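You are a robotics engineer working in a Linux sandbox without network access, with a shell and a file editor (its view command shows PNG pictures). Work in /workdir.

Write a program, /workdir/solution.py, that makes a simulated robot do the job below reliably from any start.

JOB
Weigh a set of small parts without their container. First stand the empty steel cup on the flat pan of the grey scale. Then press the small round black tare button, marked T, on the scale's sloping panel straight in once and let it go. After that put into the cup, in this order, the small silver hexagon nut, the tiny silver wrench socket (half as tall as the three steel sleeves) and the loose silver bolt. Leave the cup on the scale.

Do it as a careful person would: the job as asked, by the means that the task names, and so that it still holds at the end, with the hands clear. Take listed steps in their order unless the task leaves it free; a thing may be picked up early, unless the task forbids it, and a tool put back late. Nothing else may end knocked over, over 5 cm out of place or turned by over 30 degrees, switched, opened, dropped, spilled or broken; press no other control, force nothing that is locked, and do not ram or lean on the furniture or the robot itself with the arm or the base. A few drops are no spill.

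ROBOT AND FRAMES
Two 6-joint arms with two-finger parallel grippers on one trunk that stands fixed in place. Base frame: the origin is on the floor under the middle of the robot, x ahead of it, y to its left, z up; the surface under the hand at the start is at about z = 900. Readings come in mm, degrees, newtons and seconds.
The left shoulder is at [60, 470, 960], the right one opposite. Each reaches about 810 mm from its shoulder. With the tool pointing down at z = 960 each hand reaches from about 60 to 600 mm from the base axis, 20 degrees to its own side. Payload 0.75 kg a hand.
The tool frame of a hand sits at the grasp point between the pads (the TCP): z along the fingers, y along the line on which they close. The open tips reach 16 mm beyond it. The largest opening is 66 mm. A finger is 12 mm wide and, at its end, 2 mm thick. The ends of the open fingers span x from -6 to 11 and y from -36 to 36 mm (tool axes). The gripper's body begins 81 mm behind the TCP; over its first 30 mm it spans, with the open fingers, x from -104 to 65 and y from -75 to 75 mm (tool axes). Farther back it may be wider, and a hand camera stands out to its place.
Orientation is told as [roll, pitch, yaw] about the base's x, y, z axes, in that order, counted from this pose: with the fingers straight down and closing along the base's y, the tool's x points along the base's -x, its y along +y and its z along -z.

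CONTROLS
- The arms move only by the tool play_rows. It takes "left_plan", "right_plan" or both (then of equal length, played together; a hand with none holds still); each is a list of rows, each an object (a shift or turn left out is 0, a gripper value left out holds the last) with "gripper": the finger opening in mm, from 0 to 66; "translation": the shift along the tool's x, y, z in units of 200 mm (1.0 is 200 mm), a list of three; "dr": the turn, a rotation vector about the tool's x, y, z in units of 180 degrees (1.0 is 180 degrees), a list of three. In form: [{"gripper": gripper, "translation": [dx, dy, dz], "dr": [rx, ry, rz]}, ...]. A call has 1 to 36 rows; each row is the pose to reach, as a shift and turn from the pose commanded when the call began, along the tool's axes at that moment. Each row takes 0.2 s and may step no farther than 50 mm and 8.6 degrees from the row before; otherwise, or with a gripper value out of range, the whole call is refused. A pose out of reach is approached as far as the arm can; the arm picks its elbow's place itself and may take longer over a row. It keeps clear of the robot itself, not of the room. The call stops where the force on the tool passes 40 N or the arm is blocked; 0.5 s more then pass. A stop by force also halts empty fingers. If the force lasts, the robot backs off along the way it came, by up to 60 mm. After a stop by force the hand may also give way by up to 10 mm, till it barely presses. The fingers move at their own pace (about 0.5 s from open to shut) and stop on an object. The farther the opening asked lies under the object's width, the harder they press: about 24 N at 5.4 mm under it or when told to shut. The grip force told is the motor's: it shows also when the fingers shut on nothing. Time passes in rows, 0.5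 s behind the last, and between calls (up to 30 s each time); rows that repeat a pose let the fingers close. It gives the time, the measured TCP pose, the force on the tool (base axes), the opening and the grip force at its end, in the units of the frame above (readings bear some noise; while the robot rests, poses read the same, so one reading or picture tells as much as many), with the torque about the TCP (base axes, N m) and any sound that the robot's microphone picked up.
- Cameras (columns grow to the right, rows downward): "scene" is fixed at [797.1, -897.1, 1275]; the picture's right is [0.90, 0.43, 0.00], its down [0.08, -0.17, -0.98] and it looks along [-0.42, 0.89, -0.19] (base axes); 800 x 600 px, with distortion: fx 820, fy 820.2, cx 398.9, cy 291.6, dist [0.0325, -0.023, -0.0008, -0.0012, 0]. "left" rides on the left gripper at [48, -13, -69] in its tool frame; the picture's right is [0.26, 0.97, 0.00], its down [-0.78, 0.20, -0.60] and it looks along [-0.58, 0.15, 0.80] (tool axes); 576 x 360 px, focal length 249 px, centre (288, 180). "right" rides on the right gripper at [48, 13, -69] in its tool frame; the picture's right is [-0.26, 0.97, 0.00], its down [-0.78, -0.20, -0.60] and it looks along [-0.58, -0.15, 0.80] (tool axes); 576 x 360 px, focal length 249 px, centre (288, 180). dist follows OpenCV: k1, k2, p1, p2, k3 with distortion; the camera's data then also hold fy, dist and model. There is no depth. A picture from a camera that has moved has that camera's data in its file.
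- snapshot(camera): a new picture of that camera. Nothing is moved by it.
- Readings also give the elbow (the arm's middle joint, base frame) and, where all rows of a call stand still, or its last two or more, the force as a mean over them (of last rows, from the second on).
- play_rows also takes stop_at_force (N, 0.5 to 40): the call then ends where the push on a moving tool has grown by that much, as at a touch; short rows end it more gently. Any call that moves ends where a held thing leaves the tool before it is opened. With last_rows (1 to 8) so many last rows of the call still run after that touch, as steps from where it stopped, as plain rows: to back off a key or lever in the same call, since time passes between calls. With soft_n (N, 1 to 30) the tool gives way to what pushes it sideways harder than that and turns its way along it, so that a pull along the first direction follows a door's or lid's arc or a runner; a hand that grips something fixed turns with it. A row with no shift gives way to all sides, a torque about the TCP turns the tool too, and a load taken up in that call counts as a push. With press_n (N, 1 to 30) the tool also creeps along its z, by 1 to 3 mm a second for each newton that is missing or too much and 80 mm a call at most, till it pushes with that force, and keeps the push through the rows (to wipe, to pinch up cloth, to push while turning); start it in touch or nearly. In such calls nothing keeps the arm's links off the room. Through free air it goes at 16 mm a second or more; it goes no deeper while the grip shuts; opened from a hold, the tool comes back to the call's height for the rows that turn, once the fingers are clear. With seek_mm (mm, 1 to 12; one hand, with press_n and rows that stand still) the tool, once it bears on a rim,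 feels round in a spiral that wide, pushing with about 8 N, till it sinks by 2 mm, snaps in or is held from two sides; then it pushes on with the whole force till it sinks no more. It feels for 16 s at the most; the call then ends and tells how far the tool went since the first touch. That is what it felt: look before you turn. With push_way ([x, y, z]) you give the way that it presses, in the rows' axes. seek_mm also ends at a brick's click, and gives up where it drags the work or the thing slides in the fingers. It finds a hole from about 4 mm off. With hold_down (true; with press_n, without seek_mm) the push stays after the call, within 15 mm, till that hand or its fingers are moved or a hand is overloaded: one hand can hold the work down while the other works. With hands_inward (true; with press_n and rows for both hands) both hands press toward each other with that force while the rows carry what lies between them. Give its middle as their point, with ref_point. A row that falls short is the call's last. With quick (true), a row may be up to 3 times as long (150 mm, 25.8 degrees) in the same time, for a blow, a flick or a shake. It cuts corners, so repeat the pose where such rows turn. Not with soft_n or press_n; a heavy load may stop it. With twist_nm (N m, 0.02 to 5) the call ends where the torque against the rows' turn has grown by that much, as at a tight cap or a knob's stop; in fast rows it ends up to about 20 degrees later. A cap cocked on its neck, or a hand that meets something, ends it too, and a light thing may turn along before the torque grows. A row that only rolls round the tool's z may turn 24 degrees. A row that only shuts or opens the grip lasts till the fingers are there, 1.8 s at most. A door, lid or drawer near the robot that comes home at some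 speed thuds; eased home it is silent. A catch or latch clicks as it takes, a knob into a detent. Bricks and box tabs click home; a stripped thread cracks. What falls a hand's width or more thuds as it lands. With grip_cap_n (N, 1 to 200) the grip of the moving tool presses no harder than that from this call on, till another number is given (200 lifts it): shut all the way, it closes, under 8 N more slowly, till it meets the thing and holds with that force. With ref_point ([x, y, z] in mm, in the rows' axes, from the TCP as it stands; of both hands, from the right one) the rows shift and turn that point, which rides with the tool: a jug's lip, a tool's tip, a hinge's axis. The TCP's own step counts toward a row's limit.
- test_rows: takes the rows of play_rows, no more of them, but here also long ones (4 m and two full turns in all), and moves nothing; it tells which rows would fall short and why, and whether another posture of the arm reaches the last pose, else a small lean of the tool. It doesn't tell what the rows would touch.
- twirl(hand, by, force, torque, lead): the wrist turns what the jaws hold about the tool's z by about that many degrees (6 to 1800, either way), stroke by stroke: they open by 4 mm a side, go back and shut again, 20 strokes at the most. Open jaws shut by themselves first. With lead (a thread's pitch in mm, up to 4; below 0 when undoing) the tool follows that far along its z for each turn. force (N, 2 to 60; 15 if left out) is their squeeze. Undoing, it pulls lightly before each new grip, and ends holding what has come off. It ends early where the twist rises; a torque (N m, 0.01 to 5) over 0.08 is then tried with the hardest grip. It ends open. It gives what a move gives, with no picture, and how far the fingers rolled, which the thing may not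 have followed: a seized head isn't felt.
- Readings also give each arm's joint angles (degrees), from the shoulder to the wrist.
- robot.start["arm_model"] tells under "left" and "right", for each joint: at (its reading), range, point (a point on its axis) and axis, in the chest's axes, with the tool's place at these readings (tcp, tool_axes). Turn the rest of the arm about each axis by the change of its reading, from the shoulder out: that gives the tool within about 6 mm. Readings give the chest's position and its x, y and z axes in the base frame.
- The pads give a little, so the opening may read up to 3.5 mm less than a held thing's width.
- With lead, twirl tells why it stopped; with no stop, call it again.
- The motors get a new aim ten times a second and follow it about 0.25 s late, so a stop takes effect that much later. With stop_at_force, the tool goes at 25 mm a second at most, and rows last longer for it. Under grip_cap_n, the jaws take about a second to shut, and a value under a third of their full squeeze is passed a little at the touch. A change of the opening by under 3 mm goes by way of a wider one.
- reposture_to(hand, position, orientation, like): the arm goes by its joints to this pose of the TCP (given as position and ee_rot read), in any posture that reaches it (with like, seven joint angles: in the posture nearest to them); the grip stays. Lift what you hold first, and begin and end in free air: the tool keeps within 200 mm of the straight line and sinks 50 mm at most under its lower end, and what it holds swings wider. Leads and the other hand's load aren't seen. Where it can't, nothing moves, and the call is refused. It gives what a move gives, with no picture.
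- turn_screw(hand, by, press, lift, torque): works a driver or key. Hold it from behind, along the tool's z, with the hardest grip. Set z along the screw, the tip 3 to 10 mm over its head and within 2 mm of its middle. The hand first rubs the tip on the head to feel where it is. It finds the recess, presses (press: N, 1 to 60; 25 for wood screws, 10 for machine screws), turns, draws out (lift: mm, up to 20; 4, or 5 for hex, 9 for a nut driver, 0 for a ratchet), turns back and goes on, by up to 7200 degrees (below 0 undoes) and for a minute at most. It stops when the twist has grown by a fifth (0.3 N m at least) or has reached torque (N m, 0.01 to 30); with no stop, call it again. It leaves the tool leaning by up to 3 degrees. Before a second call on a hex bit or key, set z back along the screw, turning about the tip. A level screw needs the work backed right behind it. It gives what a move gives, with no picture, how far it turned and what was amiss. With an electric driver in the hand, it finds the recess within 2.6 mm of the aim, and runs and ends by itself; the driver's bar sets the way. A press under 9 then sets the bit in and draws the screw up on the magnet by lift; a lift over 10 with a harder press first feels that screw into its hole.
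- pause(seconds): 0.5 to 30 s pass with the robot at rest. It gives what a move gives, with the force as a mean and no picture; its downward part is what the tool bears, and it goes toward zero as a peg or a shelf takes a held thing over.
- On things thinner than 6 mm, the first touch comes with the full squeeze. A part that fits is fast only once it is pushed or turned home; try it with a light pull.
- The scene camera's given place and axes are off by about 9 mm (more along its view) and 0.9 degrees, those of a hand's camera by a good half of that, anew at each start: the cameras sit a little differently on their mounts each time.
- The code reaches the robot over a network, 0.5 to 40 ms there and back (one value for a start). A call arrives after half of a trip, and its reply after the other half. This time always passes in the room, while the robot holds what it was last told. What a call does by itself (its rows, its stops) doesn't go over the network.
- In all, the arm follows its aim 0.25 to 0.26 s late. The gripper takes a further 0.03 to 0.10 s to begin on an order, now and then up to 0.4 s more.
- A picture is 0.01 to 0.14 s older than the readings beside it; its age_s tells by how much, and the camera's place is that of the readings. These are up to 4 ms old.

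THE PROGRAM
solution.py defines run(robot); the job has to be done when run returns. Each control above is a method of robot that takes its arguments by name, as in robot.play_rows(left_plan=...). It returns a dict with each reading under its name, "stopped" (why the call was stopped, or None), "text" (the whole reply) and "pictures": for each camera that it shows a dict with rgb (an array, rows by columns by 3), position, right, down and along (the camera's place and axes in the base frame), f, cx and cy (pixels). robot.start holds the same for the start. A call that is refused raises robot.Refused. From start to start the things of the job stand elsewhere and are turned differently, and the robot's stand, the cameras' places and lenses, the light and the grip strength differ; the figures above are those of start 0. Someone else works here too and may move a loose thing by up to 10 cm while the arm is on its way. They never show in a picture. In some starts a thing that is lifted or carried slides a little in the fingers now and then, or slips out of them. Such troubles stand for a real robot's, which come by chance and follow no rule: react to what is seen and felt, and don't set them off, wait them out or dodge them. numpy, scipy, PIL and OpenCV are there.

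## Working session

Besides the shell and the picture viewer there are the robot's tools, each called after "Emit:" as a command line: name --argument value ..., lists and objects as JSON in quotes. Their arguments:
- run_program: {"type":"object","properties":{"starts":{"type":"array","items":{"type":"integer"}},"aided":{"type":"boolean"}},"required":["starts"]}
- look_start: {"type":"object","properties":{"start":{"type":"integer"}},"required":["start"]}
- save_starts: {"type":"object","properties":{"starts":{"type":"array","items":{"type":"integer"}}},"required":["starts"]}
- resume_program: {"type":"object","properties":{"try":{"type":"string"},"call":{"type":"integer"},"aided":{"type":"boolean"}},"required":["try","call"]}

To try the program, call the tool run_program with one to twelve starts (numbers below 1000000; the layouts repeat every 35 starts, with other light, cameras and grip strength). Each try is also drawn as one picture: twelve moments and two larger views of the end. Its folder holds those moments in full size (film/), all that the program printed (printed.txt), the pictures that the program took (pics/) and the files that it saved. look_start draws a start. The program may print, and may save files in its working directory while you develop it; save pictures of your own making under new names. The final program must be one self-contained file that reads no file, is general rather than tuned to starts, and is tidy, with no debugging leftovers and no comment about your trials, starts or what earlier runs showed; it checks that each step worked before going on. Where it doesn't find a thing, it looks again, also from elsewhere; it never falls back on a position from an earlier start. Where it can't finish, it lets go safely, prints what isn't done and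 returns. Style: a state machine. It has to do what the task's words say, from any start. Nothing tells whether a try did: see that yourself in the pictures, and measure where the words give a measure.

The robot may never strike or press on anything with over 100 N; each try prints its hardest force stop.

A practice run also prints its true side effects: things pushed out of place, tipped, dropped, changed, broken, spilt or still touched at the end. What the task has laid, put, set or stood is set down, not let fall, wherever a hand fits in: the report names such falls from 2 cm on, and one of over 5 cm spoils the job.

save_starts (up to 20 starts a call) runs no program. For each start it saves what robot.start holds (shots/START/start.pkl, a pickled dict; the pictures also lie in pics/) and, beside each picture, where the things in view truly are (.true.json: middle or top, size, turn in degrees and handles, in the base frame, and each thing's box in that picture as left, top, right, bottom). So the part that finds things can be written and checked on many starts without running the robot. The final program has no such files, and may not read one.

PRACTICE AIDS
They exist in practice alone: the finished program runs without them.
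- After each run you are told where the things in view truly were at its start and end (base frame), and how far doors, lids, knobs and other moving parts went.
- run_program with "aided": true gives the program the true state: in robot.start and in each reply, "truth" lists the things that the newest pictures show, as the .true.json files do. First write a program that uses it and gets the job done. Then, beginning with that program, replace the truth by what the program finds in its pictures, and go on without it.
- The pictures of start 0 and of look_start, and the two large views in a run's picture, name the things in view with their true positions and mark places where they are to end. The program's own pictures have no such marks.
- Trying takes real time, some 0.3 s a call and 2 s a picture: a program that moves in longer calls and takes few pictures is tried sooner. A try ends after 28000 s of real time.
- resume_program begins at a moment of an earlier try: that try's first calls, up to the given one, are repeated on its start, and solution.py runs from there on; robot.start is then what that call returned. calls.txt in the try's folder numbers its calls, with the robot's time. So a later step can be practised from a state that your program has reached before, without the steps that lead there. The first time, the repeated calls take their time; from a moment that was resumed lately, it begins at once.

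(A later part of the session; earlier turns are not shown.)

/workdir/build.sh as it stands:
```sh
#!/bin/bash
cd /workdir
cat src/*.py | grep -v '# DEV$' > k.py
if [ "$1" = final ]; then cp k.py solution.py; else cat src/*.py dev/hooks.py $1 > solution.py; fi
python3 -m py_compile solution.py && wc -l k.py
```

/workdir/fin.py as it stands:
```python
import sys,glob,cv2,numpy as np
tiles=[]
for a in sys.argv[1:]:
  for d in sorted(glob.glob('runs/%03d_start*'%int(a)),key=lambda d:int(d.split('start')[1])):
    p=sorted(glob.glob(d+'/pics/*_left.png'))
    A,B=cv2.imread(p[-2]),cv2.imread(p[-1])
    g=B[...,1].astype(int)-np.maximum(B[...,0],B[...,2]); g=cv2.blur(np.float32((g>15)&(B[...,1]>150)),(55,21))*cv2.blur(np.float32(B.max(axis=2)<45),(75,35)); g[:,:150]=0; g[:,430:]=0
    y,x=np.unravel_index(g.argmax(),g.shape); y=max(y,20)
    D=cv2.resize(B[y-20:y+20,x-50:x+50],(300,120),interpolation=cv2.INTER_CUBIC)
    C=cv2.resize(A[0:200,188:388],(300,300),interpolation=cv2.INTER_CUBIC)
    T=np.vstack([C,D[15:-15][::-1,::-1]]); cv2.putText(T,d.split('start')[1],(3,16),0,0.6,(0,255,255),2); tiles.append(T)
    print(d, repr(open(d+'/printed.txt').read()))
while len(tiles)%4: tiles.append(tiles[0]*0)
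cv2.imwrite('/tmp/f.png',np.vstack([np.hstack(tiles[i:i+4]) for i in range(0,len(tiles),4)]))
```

View /tmp/f.png

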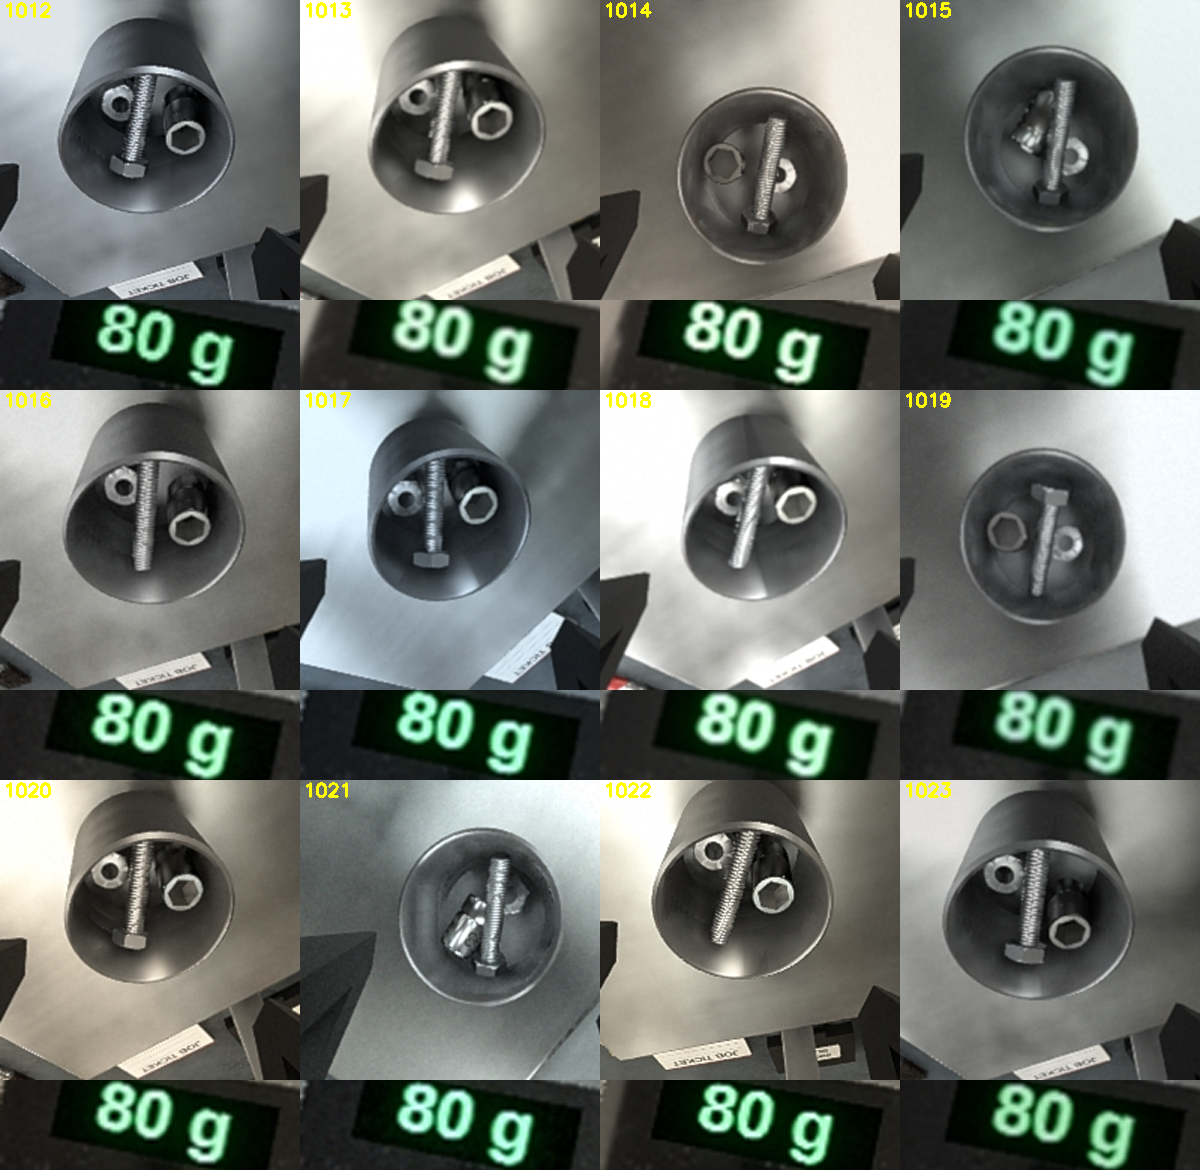

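Emit:
run_program --starts '[1024,1025,1026,1027,1028,1029,1030,1031,1032,1033,1034]'

```text
start 1024: the program ran to its end; ended at 412 s after 199 calls; force stops 0; side effects: none; picture: runs/024_start1024/film.png
truly, at the start (base frame, mm): steel cup middle [464.0, 77.0, 925.0], turned -156.0 degrees; parts scale pan top [510.0, 300.0, 1005.0], turned -90.0 degrees; parts scale tare button middle [346.0, 240.0, 964.0], slid to -0.0 (shut 0.0, open 2.0); nut middle [426.0, -26.0, 904.0], turned -101.0 degrees; socket middle [339.0, 8.0, 914.0], turned -113.0 degrees; bolt middle [414.0, -113.0, 909.0], turned 177.0 degrees; parts scale middle [490.0, 300.0, 1110.0], turned -90.0 degrees; vee block middle [575.0, -530.0, 944.0], turned -86.0 degrees; vee block middle [560.0, -375.0, 922.0], turned -2.0 degrees; steel sleeve middle [550.0, -280.0, 927.0], turned -90.0 degrees; steel sleeve middle [555.0, -220.0, 927.0], turned -70.0 degrees
truly, at the end (base frame, mm): steel cup middle [470.0, 307.0, 1030.0], turned -126.0 degrees; parts scale pan top [510.0, 300.0, 1005.0], turned -90.0 degrees; parts scale tare button middle [346.0, 240.0, 964.0], slid to -0.0 (shut 0.0, open 2.0); hand brush middle [339.0, 600.0, 939.0], turned 0.0 degrees; parts scale middle [490.0, 300.0, 1110.0], turned -90.0 degrees; vee block middle [575.0, -530.0, 944.0], turned -86.0 degrees; vee block middle [560.0, -375.0, 922.0], turned -2.0 degrees; wire wheel deburrer plug middle [600.0, 637.0, 985.0], turned 0.0 degrees; steel sleeve middle [550.0, -280.0, 927.0], turned -90.0 degrees; steel sleeve middle [555.0, -220.0, 927.0], turned -70.0 degrees; wire wheel deburrer cord middle [682.0, 555.0, 908.0]
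truly, parts that move: parts scale tare button slides from 0 (shut) to 2 (open) mm: -0 at the start, -0 to 2 on the way, -0 at the end; press ram slides from 0 (shut) to 40 (open) mm: 0 at the start, 0 to 0 on the way, 0 at the end; ink pad lid turns from 0 (shut) to 175 (open) degrees: -0 at the start, -0 to -0 on the way, -0 at the end; deburrer power button slides from 0 (shut) to 4 (open) mm: -0 at the start, -0 to -0 on the way, -0 at the end
fill: stopped in row 17 (left hand): the held thing left the tool; the commanded pose is now the measured one

start 1025: the program ran to its end; ended at 312 s after 152 calls; force stops 1, the hardest at 40 N; side effects: none; picture: runs/024_start1025/film.png
truly, at the start (base frame, mm): steel cup middle [524.0, 61.0, 925.0], turned -12.0 degrees; parts scale pan top [560.0, 350.0, 1005.0], turned -90.0 degrees; parts scale tare button middle [396.0, 290.0, 964.0], slid to -0.0 (shut 0.0, open 2.0); nut middle [315.0, 209.0, 904.0], turned -124.0 degrees; socket middle [339.0, 104.0, 914.0], turned 10.0 degrees; bolt middle [434.0, 63.0, 909.0], turned 11.0 degrees; parts scale middle [540.0, 350.0, 1110.0], turned -90.0 degrees; vee block middle [625.0, -480.0, 944.0], turned -86.0 degrees; vee block middle [610.0, -325.0, 922.0], turned -2.0 degrees; hand brush middle [389.0, 650.0, 939.0], turned 0.0 degrees; right bench drawer middle [494.0, -469.0, 754.0], slid to 0.0 (shut 0.0, open 360.0)
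truly, at the end (base frame, mm): steel cup middle [523.0, 348.0, 1030.0], turned 12.0 degrees; parts scale pan top [560.0, 350.0, 1005.0], turned -90.0 degrees; parts scale tare button middle [396.0, 290.0, 964.0], slid to -0.0 (shut 0.0, open 2.0); hand brush middle [389.0, 650.0, 939.0], turned 0.0 degrees; parts scale middle [540.0, 350.0, 1110.0], turned -90.0 degrees; vee block middle [625.0, -480.0, 944.0], turned -86.0 degrees; right bench drawer middle [494.0, -469.0, 754.0], slid to 0.0 (shut 0.0, open 360.0); wire wheel deburrer plug middle [650.0, 687.0, 985.0], turned 0.0 degrees; setup block middle [615.0, -725.0, 934.0], turned 2.0 degrees
truly, parts that move: parts scale tare button slides from 0 (shut) to 2 (open) mm: -0 at the start, -0 to 2 on the way, -0 at the end; right bench drawer slides from 0 (shut) to 360 (open) mm: 0 at the start, 0 to 0 on the way, 0 at the end; left bench drawer slides from 0 (shut) to 360 (open) mm: 0 at the start, 0 to 0 on the way, 0 at the end; ink pad lid turns from 0 (shut) to 175 (open) degrees: -0 at the start, -0 to -0 on the way, -0 at the end; deburrer power button slides from 0 (shut) to 4 (open) mm: -0 at the start, -0 to -0 on the way, -0 at the end

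start 1026: the program ran to its end; ended at 331 s after 155 calls; force stops 0; side effects: none; picture: runs/024_start1026/film.png
truly, at the start (base frame, mm): steel cup middle [450.0, 84.0, 925.0], turned -90.0 degrees; parts scale pan top [560.0, 350.0, 1005.0], turned -90.0 degrees; parts scale tare button middle [396.0, 290.0, 964.0], slid to -0.0 (shut 0.0, open 2.0); nut middle [354.0, 155.0, 904.0], turned 154.0 degrees; socket middle [446.0, -37.0, 914.0], turned -90.0 degrees; bolt middle [396.0, -41.0, 909.0], turned -109.0 degrees; parts scale middle [540.0, 350.0, 1110.0], turned -90.0 degrees; vee block middle [625.0, -480.0, 944.0], turned -86.0 degrees; vee block middle [610.0, -325.0, 922.0], turned -2.0 degrees; right bench drawer middle [494.0, -469.0, 754.0], slid to 0.0 (shut 0.0, open 360.0); steel sleeve middle [600.0, -230.0, 927.0], turned -90.0 degrees
truly, at the end (base frame, mm): steel cup middle [523.0, 352.0, 1030.0], turned -55.0 degrees; hand brush middle [389.0, 650.0, 939.0], turned 0.0 degrees; parts scale middle [540.0, 350.0, 1110.0], turned -90.0 degrees; vee block middle [625.0, -480.0, 944.0], turned -86.0 degrees; vee block middle [610.0, -325.0, 922.0], turned -2.0 degrees; safety goggles middle [500.0, 500.0, 756.0], turned -90.0 degrees; right bench drawer middle [494.0, -469.0, 754.0], slid to 0.0 (shut 0.0, open 360.0); wire wheel deburrer plug middle [650.0, 687.0, 985.0], turned 0.0 degrees; steel sleeve middle [600.0, -230.0, 927.0], turned -90.0 degrees; setup block middle [615.0, -725.0, 934.0], turned 2.0 degrees
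truly, parts that move: parts scale tare button slides from 0 (shut) to 2 (open) mm: -0 at the start, -0 to 2 on the way, -0 at the end; right bench drawer slides from 0 (shut) to 360 (open) mm: 0 at the start, 0 to 0 on the way, 0 at the end; left bench drawer slides from 0 (shut) to 360 (open) mm: 0 at the start, 0 to 0 on the way, 0 at the end; deburrer power button slides from 0 (shut) to 4 (open) mm: -0 at the start, -0 to -0 on the way, -0 at the end; ink pad lid turns from 0 (shut) to 175 (open) degrees: -0 at the start, -0 to -0 on the way, -0 at the end

start 1027: the program ran to its end; ended at 355 s after 167 calls; force stops 0; side effects: none; picture: runs/024_start1027/film.png
truly, at the start (base frame, mm): steel cup middle [436.0, 54.0, 925.0], turned -127.0 degrees; parts scale pan top [510.0, 300.0, 1005.0], turned -90.0 degrees; parts scale tare button middle [346.0, 240.0, 964.0], slid to -0.0 (shut 0.0, open 2.0); nut middle [304.0, -21.0, 904.0], turned 15.0 degrees; socket middle [301.0, -156.0, 914.0], turned -120.0 degrees; bolt middle [417.0, -42.0, 909.0], turned 119.0 degrees; parts scale middle [490.0, 300.0, 1110.0], turned -90.0 degrees; vee block middle [575.0, -530.0, 944.0], turned -86.0 degrees; vee block middle [560.0, -375.0, 922.0], turned -2.0 degrees; steel sleeve middle [550.0, -280.0, 927.0], turned -90.0 degrees; steel sleeve middle [555.0, -220.0, 927.0], turned -70.0 degrees; right bench drawer middle [444.0, -519.0, 754.0], slid to 0.0 (shut 0.0, open 360.0)
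truly, at the end (base frame, mm): steel cup middle [476.0, 297.0, 1030.0], turned -107.0 degrees; parts scale pan top [510.0, 300.0, 1005.0], turned -90.0 degrees; parts scale tare button middle [346.0, 240.0, 964.0], slid to -0.0 (shut 0.0, open 2.0); hand brush middle [339.0, 600.0, 939.0], turned 0.0 degrees; parts scale middle [490.0, 300.0, 1110.0], turned -90.0 degrees; vee block middle [575.0, -530.0, 944.0], turned -86.0 degrees; vee block middle [560.0, -375.0, 922.0], turned -2.0 degrees; wire wheel deburrer plug middle [600.0, 637.0, 985.0], turned 0.0 degrees; steel sleeve middle [550.0, -280.0, 927.0], turned -90.0 degrees; steel sleeve middle [555.0, -220.0, 927.0], turned -70.0 degrees; setup block middle [565.0, -775.0, 934.0], turned 2.0 degrees
truly, parts that move: parts scale tare button slides from 0 (shut) to 2 (open) mm: -0 at the start, -0 to 2 on the way, -0 at the end; right bench drawer slides from 0 (shut) to 360 (open) mm: 0 at the start, 0 to 0 on the way, 0 at the end; ink pad lid turns from 0 (shut) to 175 (open) degrees: -0 at the start, -0 to -0 on the way, -0 at the end; left bench drawer slides from 0 (shut) to 360 (open) mm: 0 at the start, 0 to 0 on the way, 0 at the end
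approach: the cup is not where it was

start 1028: the program ran to its end; ended at 563 s after 267 calls; force stops 0; side effects: none; picture: runs/024_start1028/film.png
truly, at the start (base frame, mm): steel cup middle [527.0, 23.0, 925.0], turned -121.0 degrees; parts scale pan top [560.0, 250.0, 1005.0], turned -90.0 degrees; parts scale tare button middle [396.0, 190.0, 964.0], slid to -0.0 (shut 0.0, open 2.0); nut middle [426.0, 5.0, 904.0], turned -76.0 degrees; socket middle [324.0, -33.0, 914.0], turned -116.0 degrees; bolt middle [444.0, -53.0, 909.0], turned -102.0 degrees; parts scale middle [540.0, 250.0, 1110.0], turned -90.0 degrees; vee block middle [610.0, -425.0, 922.0], turned -2.0 degrees; steel sleeve middle [600.0, -330.0, 927.0], turned -90.0 degrees; vee block middle [625.0, -580.0, 944.0], turned -86.0 degrees; steel sleeve middle [605.0, -270.0, 927.0], turned -70.0 degrees; hand brush middle [389.0, 550.0, 939.0], turned 0.0 degrees
truly, at the end (base frame, mm): steel cup middle [519.0, 247.0, 1030.0], turned -93.0 degrees; parts scale pan top [560.0, 250.0, 1005.0], turned -90.0 degrees; parts scale tare button middle [396.0, 190.0, 964.0], slid to -0.0 (shut 0.0, open 2.0); hand brush middle [389.0, 550.0, 939.0], turned 0.0 degrees; parts scale middle [540.0, 250.0, 1110.0], turned -90.0 degrees; vee block middle [610.0, -425.0, 922.0], turned -2.0 degrees; wire wheel deburrer plug middle [650.0, 587.0, 985.0], turned 0.0 degrees; vee block middle [625.0, -580.0, 944.0], turned -86.0 degrees; steel sleeve middle [605.0, -270.0, 927.0], turned -70.0 degrees
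truly, parts that move: parts scale tare button slides from 0 (shut) to 2 (open) mm: -0 at the start, -0 to 2 on the way, -0 at the end; left bench drawer slides from 0 (shut) to 360 (open) mm: 0 at the start, 0 to 0 on the way, 0 at the end; ink pad lid turns from 0 (shut) to 175 (open) degrees: -0 at the start, -0 to -0 on the way, -0 at the end; right bench drawer slides from 0 (shut) to 360 (open) mm: 0 at the start, 0 to 0 on the way, 0 at the end; deburrer power button slides from 0 (shut) to 4 (open) mm: -0 at the start, -0 to -0 on the way, -0 at the end; wire wheel turns from 0 (shut) to 360 (open) degrees: 0 at the start, 0 to 0 on the way, 0 at the end
approach: the nut is not where it was
grasp: the bolt is not in the fingers
recover: stopped in row 1 (left hand): the held thing left the tool; the commanded pose is now the measured one

start 1029: the program ran to its end; ended at 320 s after 150 calls; force stops 0; side effects: none; picture: runs/024_start1029/film.png
truly, at the start (base frame, mm): steel cup middle [506.0, 166.0, 925.0], turned 169.0 degrees; parts scale pan top [510.0, 400.0, 1005.0], turned -90.0 degrees; parts scale tare button middle [346.0, 340.0, 964.0], slid to -0.0 (shut 0.0, open 2.0); nut middle [434.0, 137.0, 904.0], turned -16.0 degrees; socket middle [282.0, 150.0, 914.0], turned 81.0 degrees; bolt middle [340.0, 1.0, 909.0], turned 131.0 degrees; parts scale middle [490.0, 400.0, 1110.0], turned -90.0 degrees; vee block middle [575.0, -430.0, 944.0], turned -86.0 degrees; setup block middle [565.0, -675.0, 934.0], turned 2.0 degrees; vee block middle [560.0, -275.0, 922.0], turned -2.0 degrees; hand brush middle [339.0, 700.0, 939.0], turned 0.0 degrees; left bench drawer middle [444.0, 371.0, 754.0], slid to 0.0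 (shut 0.0, open 360.0); steel sleeve middle [550.0, -180.0, 927.0], turned -90.0 degrees
truly, at the end (base frame, mm): steel cup middle [475.0, 400.0, 1030.0], turned -172.0 degrees; parts scale pan top [510.0, 400.0, 1005.0], turned -90.0 degrees; parts scale tare button middle [346.0, 340.0, 964.0], slid to -0.0 (shut 0.0, open 2.0); parts scale middle [490.0, 400.0, 1110.0], turned -90.0 degrees; hand brush middle [339.0, 700.0, 939.0], turned 0.0 degrees; vee block middle [575.0, -430.0, 944.0], turned -86.0 degrees; setup block middle [565.0, -675.0, 934.0], turned 2.0 degrees; vee block middle [560.0, -275.0, 922.0], turned -2.0 degrees; wire wheel deburrer plug middle [600.0, 737.0, 985.0], turned 0.0 degrees; steel sleeve middle [550.0, -180.0, 927.0], turned -90.0 degrees
truly, parts that move: parts scale tare button slides from 0 (shut) to 2 (open) mm: -0 at the start, -0 to 2 on the way, -0 at the end; left bench drawer slides from 0 (shut) to 360 (open) mm: 0 at the start, 0 to 0 on the way, 0 at the end; ink pad lid turns from 0 (shut) to 175 (open) degrees: -0 at the start, -0 to -0 on the way, -0 at the end; right bench drawer slides from 0 (shut) to 360 (open) mm: 0 at the start, 0 to 0 on the way, 0 at the end; deburrer power button slides from 0 (shut) to 4 (open) mm: -0 at the start, -0 to -0 on the way, -0 at the end

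start 1030: the program ran to its end; ended at 404 s after 192 calls; force stops 0; side effects: none; picture: runs/024_start1030/film.png
truly, at the start (base frame, mm): steel cup middle [615.0, 170.0, 925.0], turned 45.0 degrees; parts scale pan top [510.0, 400.0, 1005.0], turned -90.0 degrees; parts scale tare button middle [346.0, 340.0, 964.0], slid to -0.0 (shut 0.0, open 2.0); nut middle [370.0, 191.0, 904.0], turned 91.0 degrees; socket middle [266.0, 82.0, 914.0], turned 141.0 degrees; bolt middle [423.0, -73.0, 909.0], turned -139.0 degrees; parts scale middle [490.0, 400.0, 1110.0], turned -90.0 degrees; vee block middle [575.0, -430.0, 944.0], turned -86.0 degrees; vee block middle [560.0, -275.0, 922.0], turned -2.0 degrees; setup block middle [565.0, -675.0, 934.0], turned 2.0 degrees; hand brush middle [339.0, 700.0, 939.0], turned 0.0 degrees; steel sleeve middle [550.0, -180.0, 927.0], turned -90.0 degrees
truly, at the end (base frame, mm): steel cup middle [481.0, 405.0, 1030.0], turned 52.0 degrees; parts scale pan top [510.0, 400.0, 1005.0], turned -90.0 degrees; parts scale tare button middle [346.0, 340.0, 964.0], slid to -0.0 (shut 0.0, open 2.0); nut middle [471.0, 400.0, 1013.0], turned 84.0 degrees; socket middle [495.0, 412.0, 1023.0], turned 157.0 degrees; bolt middle [480.0, 404.0, 1028.0], turned -54.0 degrees; parts scale middle [490.0, 400.0, 1110.0], turned -90.0 degrees; hand brush middle [339.0, 700.0, 939.0], turned 0.0 degrees; vee block middle [575.0, -430.0, 944.0], turned -86.0 degrees; vee block middle [560.0, -275.0, 922.0], turned -2.0 degrees; setup block middle [565.0, -675.0, 934.0], turned 2.0 degrees; wire wheel deburrer plug middle [600.0, 737.0, 985.0], turned 0.0 degrees; steel sleeve middle [550.0, -180.0, 927.0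], turned -90.0 degrees
truly, parts that move: parts scale tare button slides from 0 (shut) to 2 (open) mm: -0 at the start, -0 to 2 on the way, -0 at the end; right bench drawer slides from 0 (shut) to 360 (open) mm: 0 at the start, 0 to 0 on the way, 0 at the end; ink pad lid turns from 0 (shut) to 175 (open) degrees: -0 at the start, -0 to -0 on the way, -0 at the end; left bench drawer slides from 0 (shut) to 360 (open) mm: 0 at the start, 0 to 0 on the way, 0 at the end; deburrer power button slides from 0 (shut) to 4 (open) mm: -0 at the start, -0 to -0 on the way, -0 at the end
approach: the nut is not where it was

start 1031: the program ran to its end; ended at 314 s after 149 calls; force stops 0; side effects: none; picture: runs/024_start1031/film.png
truly, at the start (base frame, mm): steel cup middle [568.0, 184.0, 925.0], turned -179.0 degrees; parts scale pan top [510.0, 400.0, 1005.0], turned -90.0 degrees; parts scale tare button middle [346.0, 340.0, 964.0], slid to -0.0 (shut 0.0, open 2.0); nut middle [298.0, 171.0, 904.0], turned -136.0 degrees; socket middle [325.0, -16.0, 914.0], turned 120.0 degrees; bolt middle [491.0, 15.0, 909.0], turned -102.0 degrees; parts scale middle [490.0, 400.0, 1110.0], turned -90.0 degrees; vee block middle [575.0, -430.0, 944.0], turned -86.0 degrees; vee block middle [560.0, -275.0, 922.0], turned -2.0 degrees; setup block middle [565.0, -675.0, 934.0], turned 2.0 degrees; left bench drawer middle [444.0, 371.0, 754.0], slid to 0.0 (shut 0.0, open 360.0); steel sleeve middle [550.0, -180.0, 927.0], turned -90.0 degrees
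truly, at the end (base frame, mm): steel cup middle [475.0, 402.0, 1030.0], turned -159.0 degrees; parts scale pan top [510.0, 400.0, 1005.0], turned -90.0 degrees; parts scale tare button middle [346.0, 340.0, 964.0], slid to -0.0 (shut 0.0, open 2.0); parts scale middle [490.0, 400.0, 1110.0], turned -90.0 degrees; hand brush middle [339.0, 700.0, 939.0], turned 0.0 degrees; vee block middle [575.0, -430.0, 944.0], turned -86.0 degrees; setup block middle [565.0, -675.0, 934.0], turned 2.0 degrees; vee block middle [560.0, -275.0, 922.0], turned -2.0 degrees; wire wheel deburrer plug middle [600.0, 737.0, 985.0], turned 0.0 degrees; steel sleeve middle [550.0, -180.0, 927.0], turned -90.0 degrees
truly, parts that move: parts scale tare button slides from 0 (shut) to 2 (open) mm: -0 at the start, -0 to 2.1 on the way, -0 at the end; left bench drawer slides from 0 (shut) to 360 (open) mm: 0 at the start, 0 to 0 on the way, 0 at the end; ink pad lid turns from 0 (shut) to 175 (open) degrees: -0 at the start, -0 to -0 on the way, -0 at the end; right bench drawer slides from 0 (shut) to 360 (open) mm: 0 at the start, 0 to 0 on the way, 0 at the end

start 1032: the program ran to its end; ended at 384 s after 190 calls; force stops 0; side effects: none; picture: runs/024_start1032/film.png
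truly, at the start (base frame, mm): steel cup middle [353.0, 47.0, 925.0], turned -103.0 degrees; parts scale pan top [510.0, 300.0, 1005.0], turned -90.0 degrees; parts scale tare button middle [346.0, 240.0, 964.0], slid to -0.0 (shut 0.0, open 2.0); nut middle [277.0, 55.0, 904.0], turned -45.0 degrees; socket middle [427.0, 5.0, 914.0], turned 27.0 degrees; bolt middle [491.0, -80.0, 909.0], turned 104.0 degrees; parts scale middle [490.0, 300.0, 1110.0], turned -90.0 degrees; vee block middle [575.0, -530.0, 944.0], turned -86.0 degrees; vee block middle [560.0, -375.0, 922.0], turned -2.0 degrees; steel sleeve middle [550.0, -280.0, 927.0], turned -90.0 degrees; steel sleeve middle [555.0, -220.0, 927.0], turned -70.0 degrees; left bench drawer middle [444.0, 271.0, 754.0], slid to 0.0 (shut 0.0, open 360.0)
truly, at the end (base frame, mm): steel cup middle [469.0, 304.0, 1030.0], turned -64.0 degrees; parts scale pan top [510.0, 300.0, 1005.0], turned -90.0 degrees; parts scale tare button middle [346.0, 240.0, 964.0], slid to -0.0 (shut 0.0, open 2.0); hand brush middle [339.0, 600.0, 939.0], turned 0.0 degrees; parts scale middle [490.0, 300.0, 1110.0], turned -90.0 degrees; vee block middle [575.0, -530.0, 944.0], turned -86.0 degrees; vee block middle [560.0, -375.0, 922.0], turned -2.0 degrees; wire wheel deburrer plug middle [600.0, 637.0, 985.0], turned 0.0 degrees; steel sleeve middle [550.0, -280.0, 927.0], turned -90.0 degrees; steel sleeve middle [555.0, -220.0, 927.0], turned -70.0 degrees; wire wheel deburrer cord middle [682.0, 555.0, 908.0]
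truly, parts that move: parts scale tare button slides from 0 (shut) to 2 (open) mm: -0 at the start, -0 to 2 on the way, -0 at the end; left bench drawer slides from 0 (shut) to 360 (open) mm: 0 at the start, 0 to 0 on the way, 0 at the end; ink pad lid turns from 0 (shut) to 175 (open) degrees: -0 at the start, -0 to -0 on the way, -0 at the end; deburrer power button slides from 0 (shut) to 4 (open) mm: -0 at the start, -0 to -0 on the way, -0 at the end
grasp: the bolt is not in the fingers
recover: stopped in row 1 (right hand): the held thing left the tool; the commanded pose is now the measured one

start 1033: the program ran to its end; ended at 311 s after 151 calls; force stops 0; side effects: none; picture: runs/024_start1033/film.png
truly, at the start (base frame, mm): steel cup middle [565.0, 149.0, 925.0], turned -163.0 degrees; parts scale pan top [510.0, 400.0, 1005.0], turned -90.0 degrees; parts scale tare button middle [346.0, 340.0, 964.0], slid to -0.0 (shut 0.0, open 2.0); nut middle [381.0, 130.0, 904.0], turned -56.0 degrees; socket middle [394.0, 39.0, 914.0], turned -177.0 degrees; bolt middle [456.0, 8.0, 909.0], turned 91.0 degrees; parts scale middle [490.0, 400.0, 1110.0], turned -90.0 degrees; vee block middle [575.0, -430.0, 944.0], turned -86.0 degrees; setup block middle [565.0, -675.0, 934.0], turned 2.0 degrees; vee block middle [560.0, -275.0, 922.0], turned -2.0 degrees; left bench drawer middle [444.0, 371.0, 754.0], slid to 0.0 (shut 0.0, open 360.0); steel sleeve middle [550.0, -180.0, 927.0], turned -90.0 degrees; hand brush middle [339.0, 700.0, 939.0], turned 0.0 degrees
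truly, at the end (base frame, mm): steel cup middle [475.0, 405.0, 1030.0], turned -134.0 degrees; parts scale pan top [510.0, 400.0, 1005.0], turned -90.0 degrees; parts scale tare button middle [346.0, 340.0, 964.0], slid to -0.0 (shut 0.0, open 2.0); parts scale middle [490.0, 400.0, 1110.0], turned -90.0 degrees; hand brush middle [339.0, 700.0, 939.0], turned 0.0 degrees; vee block middle [575.0, -430.0, 944.0], turned -86.0 degrees; setup block middle [565.0, -675.0, 934.0], turned 2.0 degrees; vee block middle [560.0, -275.0, 922.0], turned -2.0 degrees; wire wheel deburrer plug middle [600.0, 737.0, 985.0], turned 0.0 degrees; steel sleeve middle [550.0, -180.0, 927.0], turned -90.0 degrees
truly, parts that move: parts scale tare button slides from 0 (shut) to 2 (open) mm: -0 at the start, -0 to 2 on the way, -0 at the end; left bench drawer slides from 0 (shut) to 360 (open) mm: 0 at the start, 0 to 0 on the way, 0 at the end; ink pad lid turns from 0 (shut) to 175 (open) degrees: -0 at the start, -0 to -0 on the way, -0 at the end; deburrer power button slides from 0 (shut) to 4 (open) mm: -0 at the start, -0 to -0 on the way, -0 at the end

start 1034: the program ran to its end; ended at 388 s after 181 calls; force stops 0; side effects: none; picture: runs/024_start1034/film.png
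truly, at the start (base frame, mm): steel cup middle [465.0, 90.0, 925.0], turned 140.0 degrees; parts scale pan top [560.0, 350.0, 1005.0], turned -90.0 degrees; parts scale tare button middle [396.0, 290.0, 964.0], slid to -0.0 (shut 0.0, open 2.0); nut middle [331.0, -8.0, 904.0], turned 81.0 degrees; socket middle [452.0, 5.0, 914.0], turned 153.0 degrees; bolt middle [446.0, -77.0, 909.0], turned -31.0 degrees; parts scale middle [540.0, 350.0, 1110.0], turned -90.0 degrees; vee block middle [625.0, -480.0, 944.0], turned -86.0 degrees; vee block middle [610.0, -325.0, 922.0], turned -2.0 degrees; steel sleeve middle [600.0, -230.0, 927.0], turned -90.0 degrees; right bench drawer middle [494.0, -469.0, 754.0], slid to 0.0 (shut 0.0, open 360.0)
truly, at the end (base frame, mm): steel cup middle [516.0, 348.0, 1030.0], turned 176.0 degrees; parts scale tare button middle [396.0, 290.0, 964.0], slid to -0.0 (shut 0.0, open 2.0); socket middle [528.0, 343.0, 1024.0], turned 125.0 degrees; bolt middle [512.0, 348.0, 1029.0], turned 101.0 degrees; parts scale middle [540.0, 350.0, 1110.0], turned -90.0 degrees; vee block middle [625.0, -480.0, 944.0], turned -86.0 degrees; vee block middle [610.0, -325.0, 922.0], turned -2.0 degrees; wire wheel deburrer plug middle [650.0, 687.0, 985.0], turned 0.0 degrees; right bench drawer middle [494.0, -469.0, 754.0], slid to 0.0 (shut 0.0, open 360.0); steel sleeve middle [600.0, -230.0, 927.0], turned -90.0 degrees; setup block middle [615.0, -725.0, 934.0], turned 2.0 degrees
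truly, parts that move: parts scale tare button slides from 0 (shut) to 2 (open) mm: -0 at the start, -0 to 2 on the way, -0 at the end; right bench drawer slides from 0 (shut) to 360 (open) mm: 0 at the start, 0 to 0 on the way, 0 at the end; left bench drawer slides from 0 (shut) to 360 (open) mm: 0 at the start, 0 to 0 on the way, 0 at the end; ink pad lid turns from 0 (shut) to 175 (open) degrees: -0 at the start, -0 to -0 on the way, -0 at the end; deburrer power button slides from 0 (shut) to 4 (open) mm: -0 at the start, -0 to -0 on the way, -0 at the end
approach: the cup is not where it was
fill: stopped in row 11 (left hand): the held thing left the tool; the commanded pose is now the measured one
```

```bash
cd /workdir && python3 fin.py 24; grep -v -E 's (play_rows|snapshot)$' runs/024_start1025/calls.txt | cut -c1-250
```

```text
runs/024_start1024 'fill: stopped in row 17 (left hand): the held thing left the tool; the commanded pose is now the measured one\n'
runs/024_start1025 ''
runs/024_start1026 ''
runs/024_start1027 'approach: the cup is not where it was\n'
runs/024_start1028 'approach: the nut is not where it was\ngrasp: the bolt is not in the fingers\nrecover: stopped in row 1 (left hand): the held thing left the tool; the commanded pose is now the measured one\n'
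runs/024_start1029 ''
runs/024_start1030 'approach: the nut is not where it was\n'
runs/024_start1031 ''
runs/024_start1032 'grasp: the bolt is not in the fingers\nrecover: stopped in row 1 (right hand): the held thing left the tool; the commanded pose is now the measured one\n'
runs/024_start1033 ''
runs/024_start1034 'approach: the cup is not where it was\nfill: stopped in row 11 (left hand): the held thing left the tool; the commanded pose is now the measured one\n'
```

View /tmp/f.png

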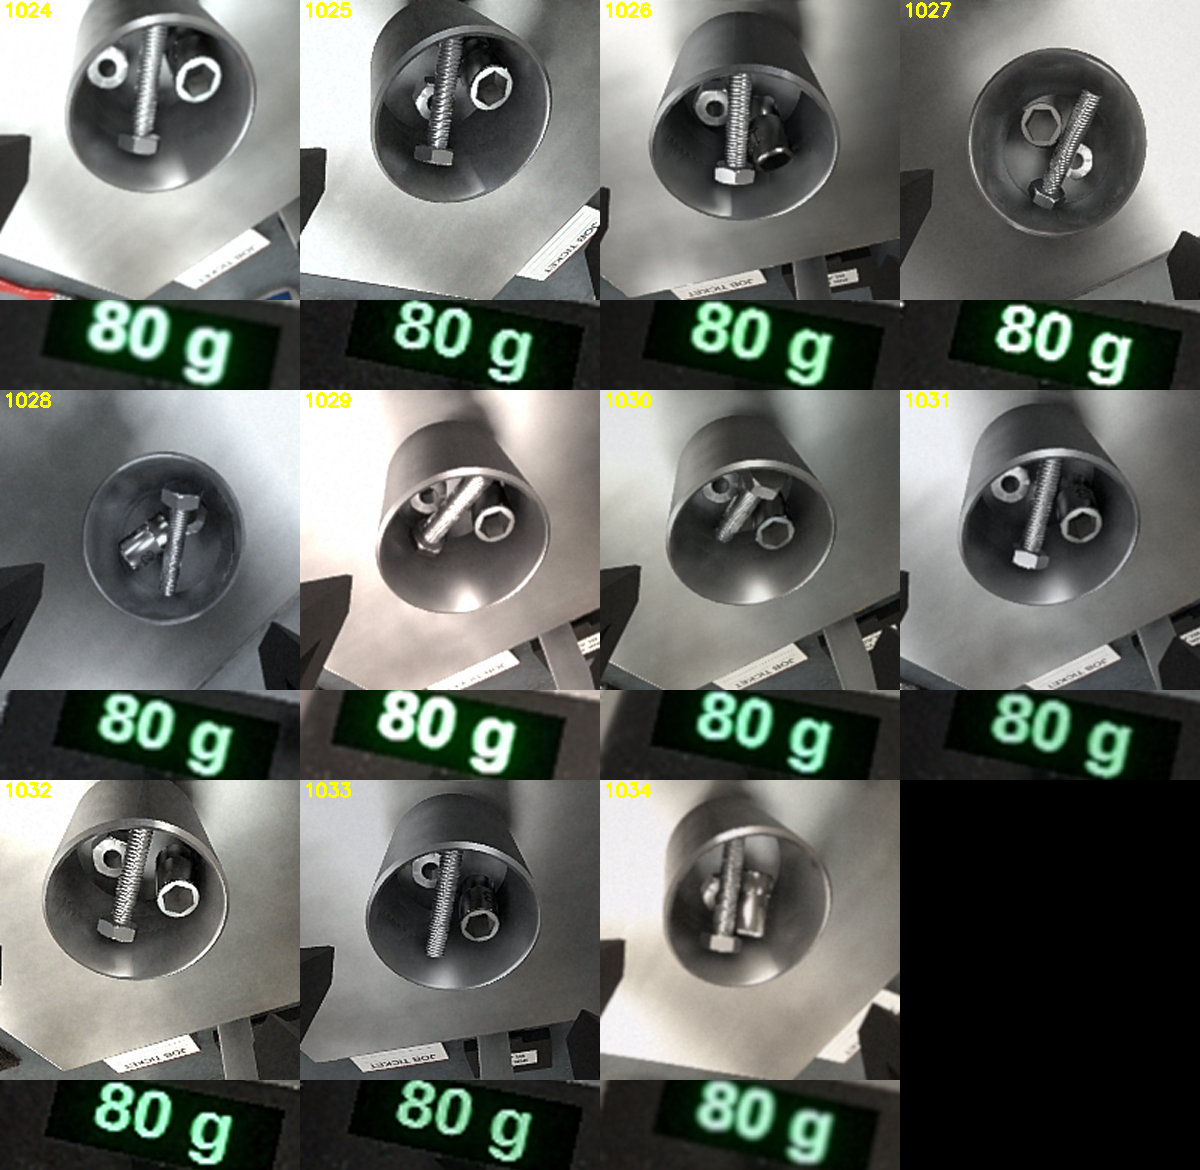

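```bash
cd /workdir && python3 - <<'E'
import glob,cv2,numpy as np,json
for s in (1031,1025,1024,1034,1028,1032):
    L=[l.split() for l in open(f'runs/024_start{s}/calls.txt') if l[0].isdigit()]
    out=[];n=0
    for l in L:
        if l[3]=='snapshot': out.append(f"{n}@{l[0]}" if n>4 else str(n)); n=0
        else: n+=1
    print(s,' '.join(out))
rows=[]
for s in (1024,1034):
    p=sorted(glob.glob(f'runs/024_start{s}/pics/*.png'))[-21:]
    t=[]
    for f in p:
        I=cv2.resize(cv2.imread(f)[:280,120:456],(180,150)); cv2.putText(I,f"{s} "+f.split('/')[-1][:-4],(2,12),0,0.4,(0,255,255),1); t.append(I)
    rows+=[np.hstack(t[i:i+7]) for i in (0,7,14)]
cv2.imwrite('/tmp/g.png',np.vstack(rows))
E
head -3 runs/024_start1025/calls.txt
```

```text
1031 2 1 1 1 2 1 1 1 1 1 1 1 1 1 2 3 11@49 1 1 1 7@63 3 3 7@79 10@90 1 2 3 7@107 10@118 1 2 3 7@135 10@146 1
1025 2 1 1 1 2 1 1 1 1 1 1 1 1 1 2 3 12@50 1 1 1 7@64 2 3 9@81 10@92 1 2 3 7@109 10@120 1 3 3 7@138 10@149 1
1024 2 1 1 1 2 1 1 1 1 1 1 1 1 1 3 3 11@50 2 1 1 7@65 2 3 7@80 10@91 1 2 3 7@108 10@119 1 4 3 11@142 4 3 11@163 1 1 1 3 3 7@185 10@196 1
1034 2 1 1 1 2 1 1 1 1 1 1 1 1 1 2 3 3 3 12@58 1 1 1 7@72 2 3 7@87 10@98 1 2 3 7@115 10@126 1 3 3 12@149 1 3 3 7@167 10@178 1
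1028 2 1 1 1 2 1 1 1 1 1 1 1 1 1 3 3 11@50 3 3 13@72 1 1 1 7@86 3 3 4 1 3 3 3 3 3 3 11@137 4 3 7@154 10@165 1 2 3 7@182 10@193 1 2 3 12@215 1 3 3 11@237 3 3 7@253 10@264 1
1032 2 1 1 1 2 1 1 1 1 1 1 1 1 1 2 3 12@50 1 1 1 7@64 2 3 7@79 10@90 1 2 3 7@107 10@118 1 3 3 11@140 2 3 11@159 4 3 7@176 10@187 1
1 5.3 s play_rows
2 12.2 s play_rows
3 12.2 s snapshot
```

View /tmp/g.png

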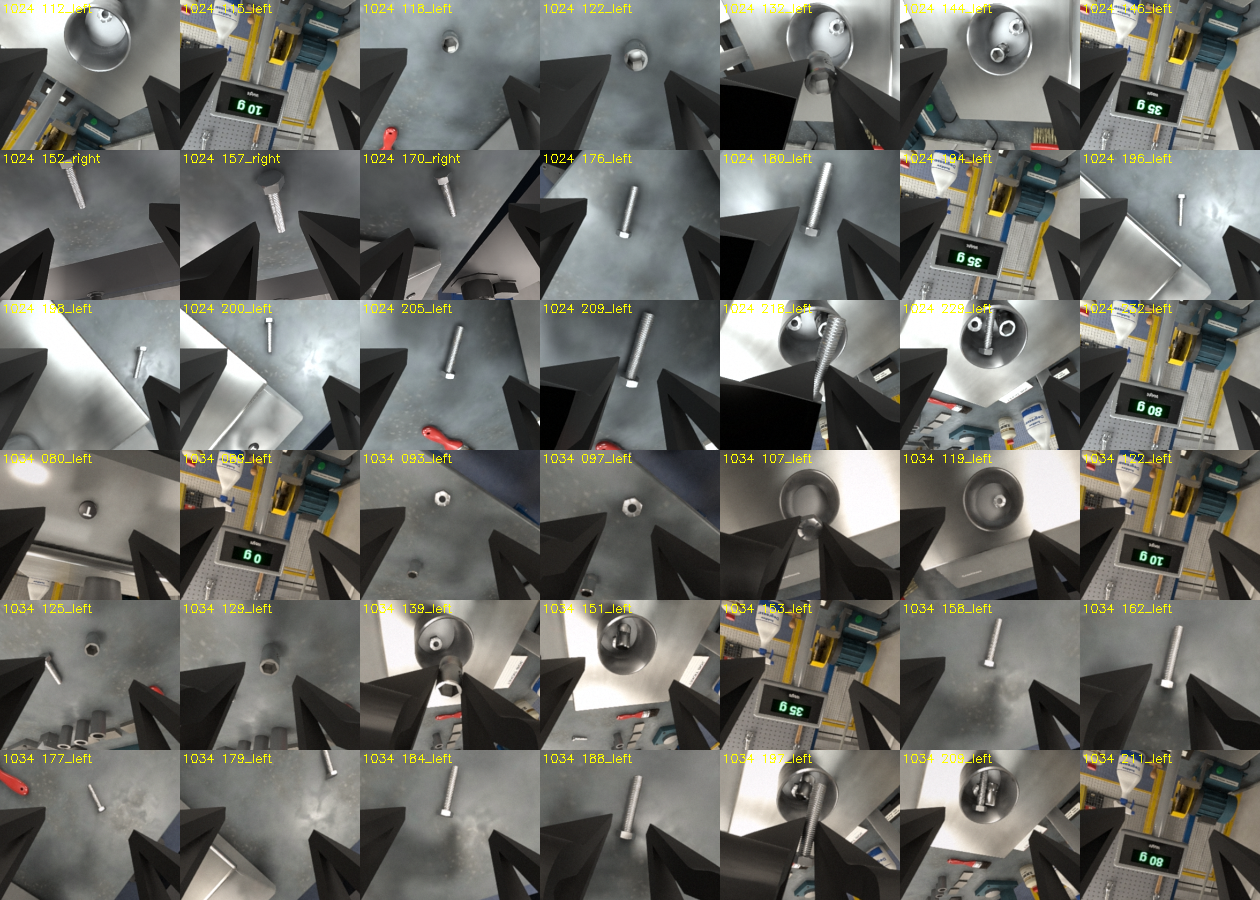

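```bash
cd /workdir && cp solution.py final_v1.py && ./build.sh
```

```text
1306 k.py
```

Emit:
run_program --starts '[1025]' --aided true

```text
start 1025: the program ran to its end; ended at 335 s after 175 calls; force stops 0; side effects: none; picture: runs/025_start1025/film.png
truly, at the start (base frame, mm): steel cup middle [524.0, 61.0, 925.0], turned -12.0 degrees; parts scale pan top [560.0, 350.0, 1005.0], turned -90.0 degrees; parts scale tare button middle [396.0, 290.0, 964.0], slid to -0.0 (shut 0.0, open 2.0); nut middle [315.0, 209.0, 904.0], turned -124.0 degrees; socket middle [339.0, 104.0, 914.0], turned 10.0 degrees; bolt middle [434.0, 63.0, 909.0], turned 11.0 degrees; parts scale middle [540.0, 350.0, 1110.0], turned -90.0 degrees; vee block middle [625.0, -480.0, 944.0], turned -86.0 degrees; vee block middle [610.0, -325.0, 922.0], turned -2.0 degrees; hand brush middle [389.0, 650.0, 939.0], turned 0.0 degrees; right bench drawer middle [494.0, -469.0, 754.0], slid to 0.0 (shut 0.0, open 360.0)
truly, at the end (base frame, mm): steel cup middle [525.0, 351.0, 1030.0], turned 12.0 degrees; parts scale pan top [560.0, 350.0, 1005.0], turned -90.0 degrees; parts scale tare button middle [396.0, 290.0, 964.0], slid to -0.0 (shut 0.0, open 2.0); hand brush middle [389.0, 650.0, 939.0], turned 0.0 degrees; parts scale middle [540.0, 350.0, 1110.0], turned -90.0 degrees; vee block middle [625.0, -480.0, 944.0], turned -86.0 degrees; right bench drawer middle [494.0, -469.0, 754.0], slid to 0.0 (shut 0.0, open 360.0); wire wheel deburrer plug middle [650.0, 687.0, 985.0], turned 0.0 degrees; setup block middle [615.0, -725.0, 934.0], turned 2.0 degrees
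truly, parts that move: parts scale tare button slides from 0 (shut) to 2 (open) mm: -0 at the start, -0 to 2 on the way, -0 at the end; right bench drawer slides from 0 (shut) to 360 (open) mm: 0 at the start, 0 to 0 on the way, 0 at the end; left bench drawer slides from 0 (shut) to 360 (open) mm: 0 at the start, 0 to 0 on the way, 0 at the end; deburrer power button slides from 0 (shut) to 4 (open) mm: -0 at the start, -0 to -0 on the way, -0 at the end; ink pad lid turns from 0 (shut) to 175 (open) degrees: -0 at the start, -0 to -0 on the way, -0 at the end; wire wheel turns from 0 (shut) to 360 (open) degrees: 0 at the start, 0 to 0 on the way, 0 at the end
approach: the socket is not where it was
```

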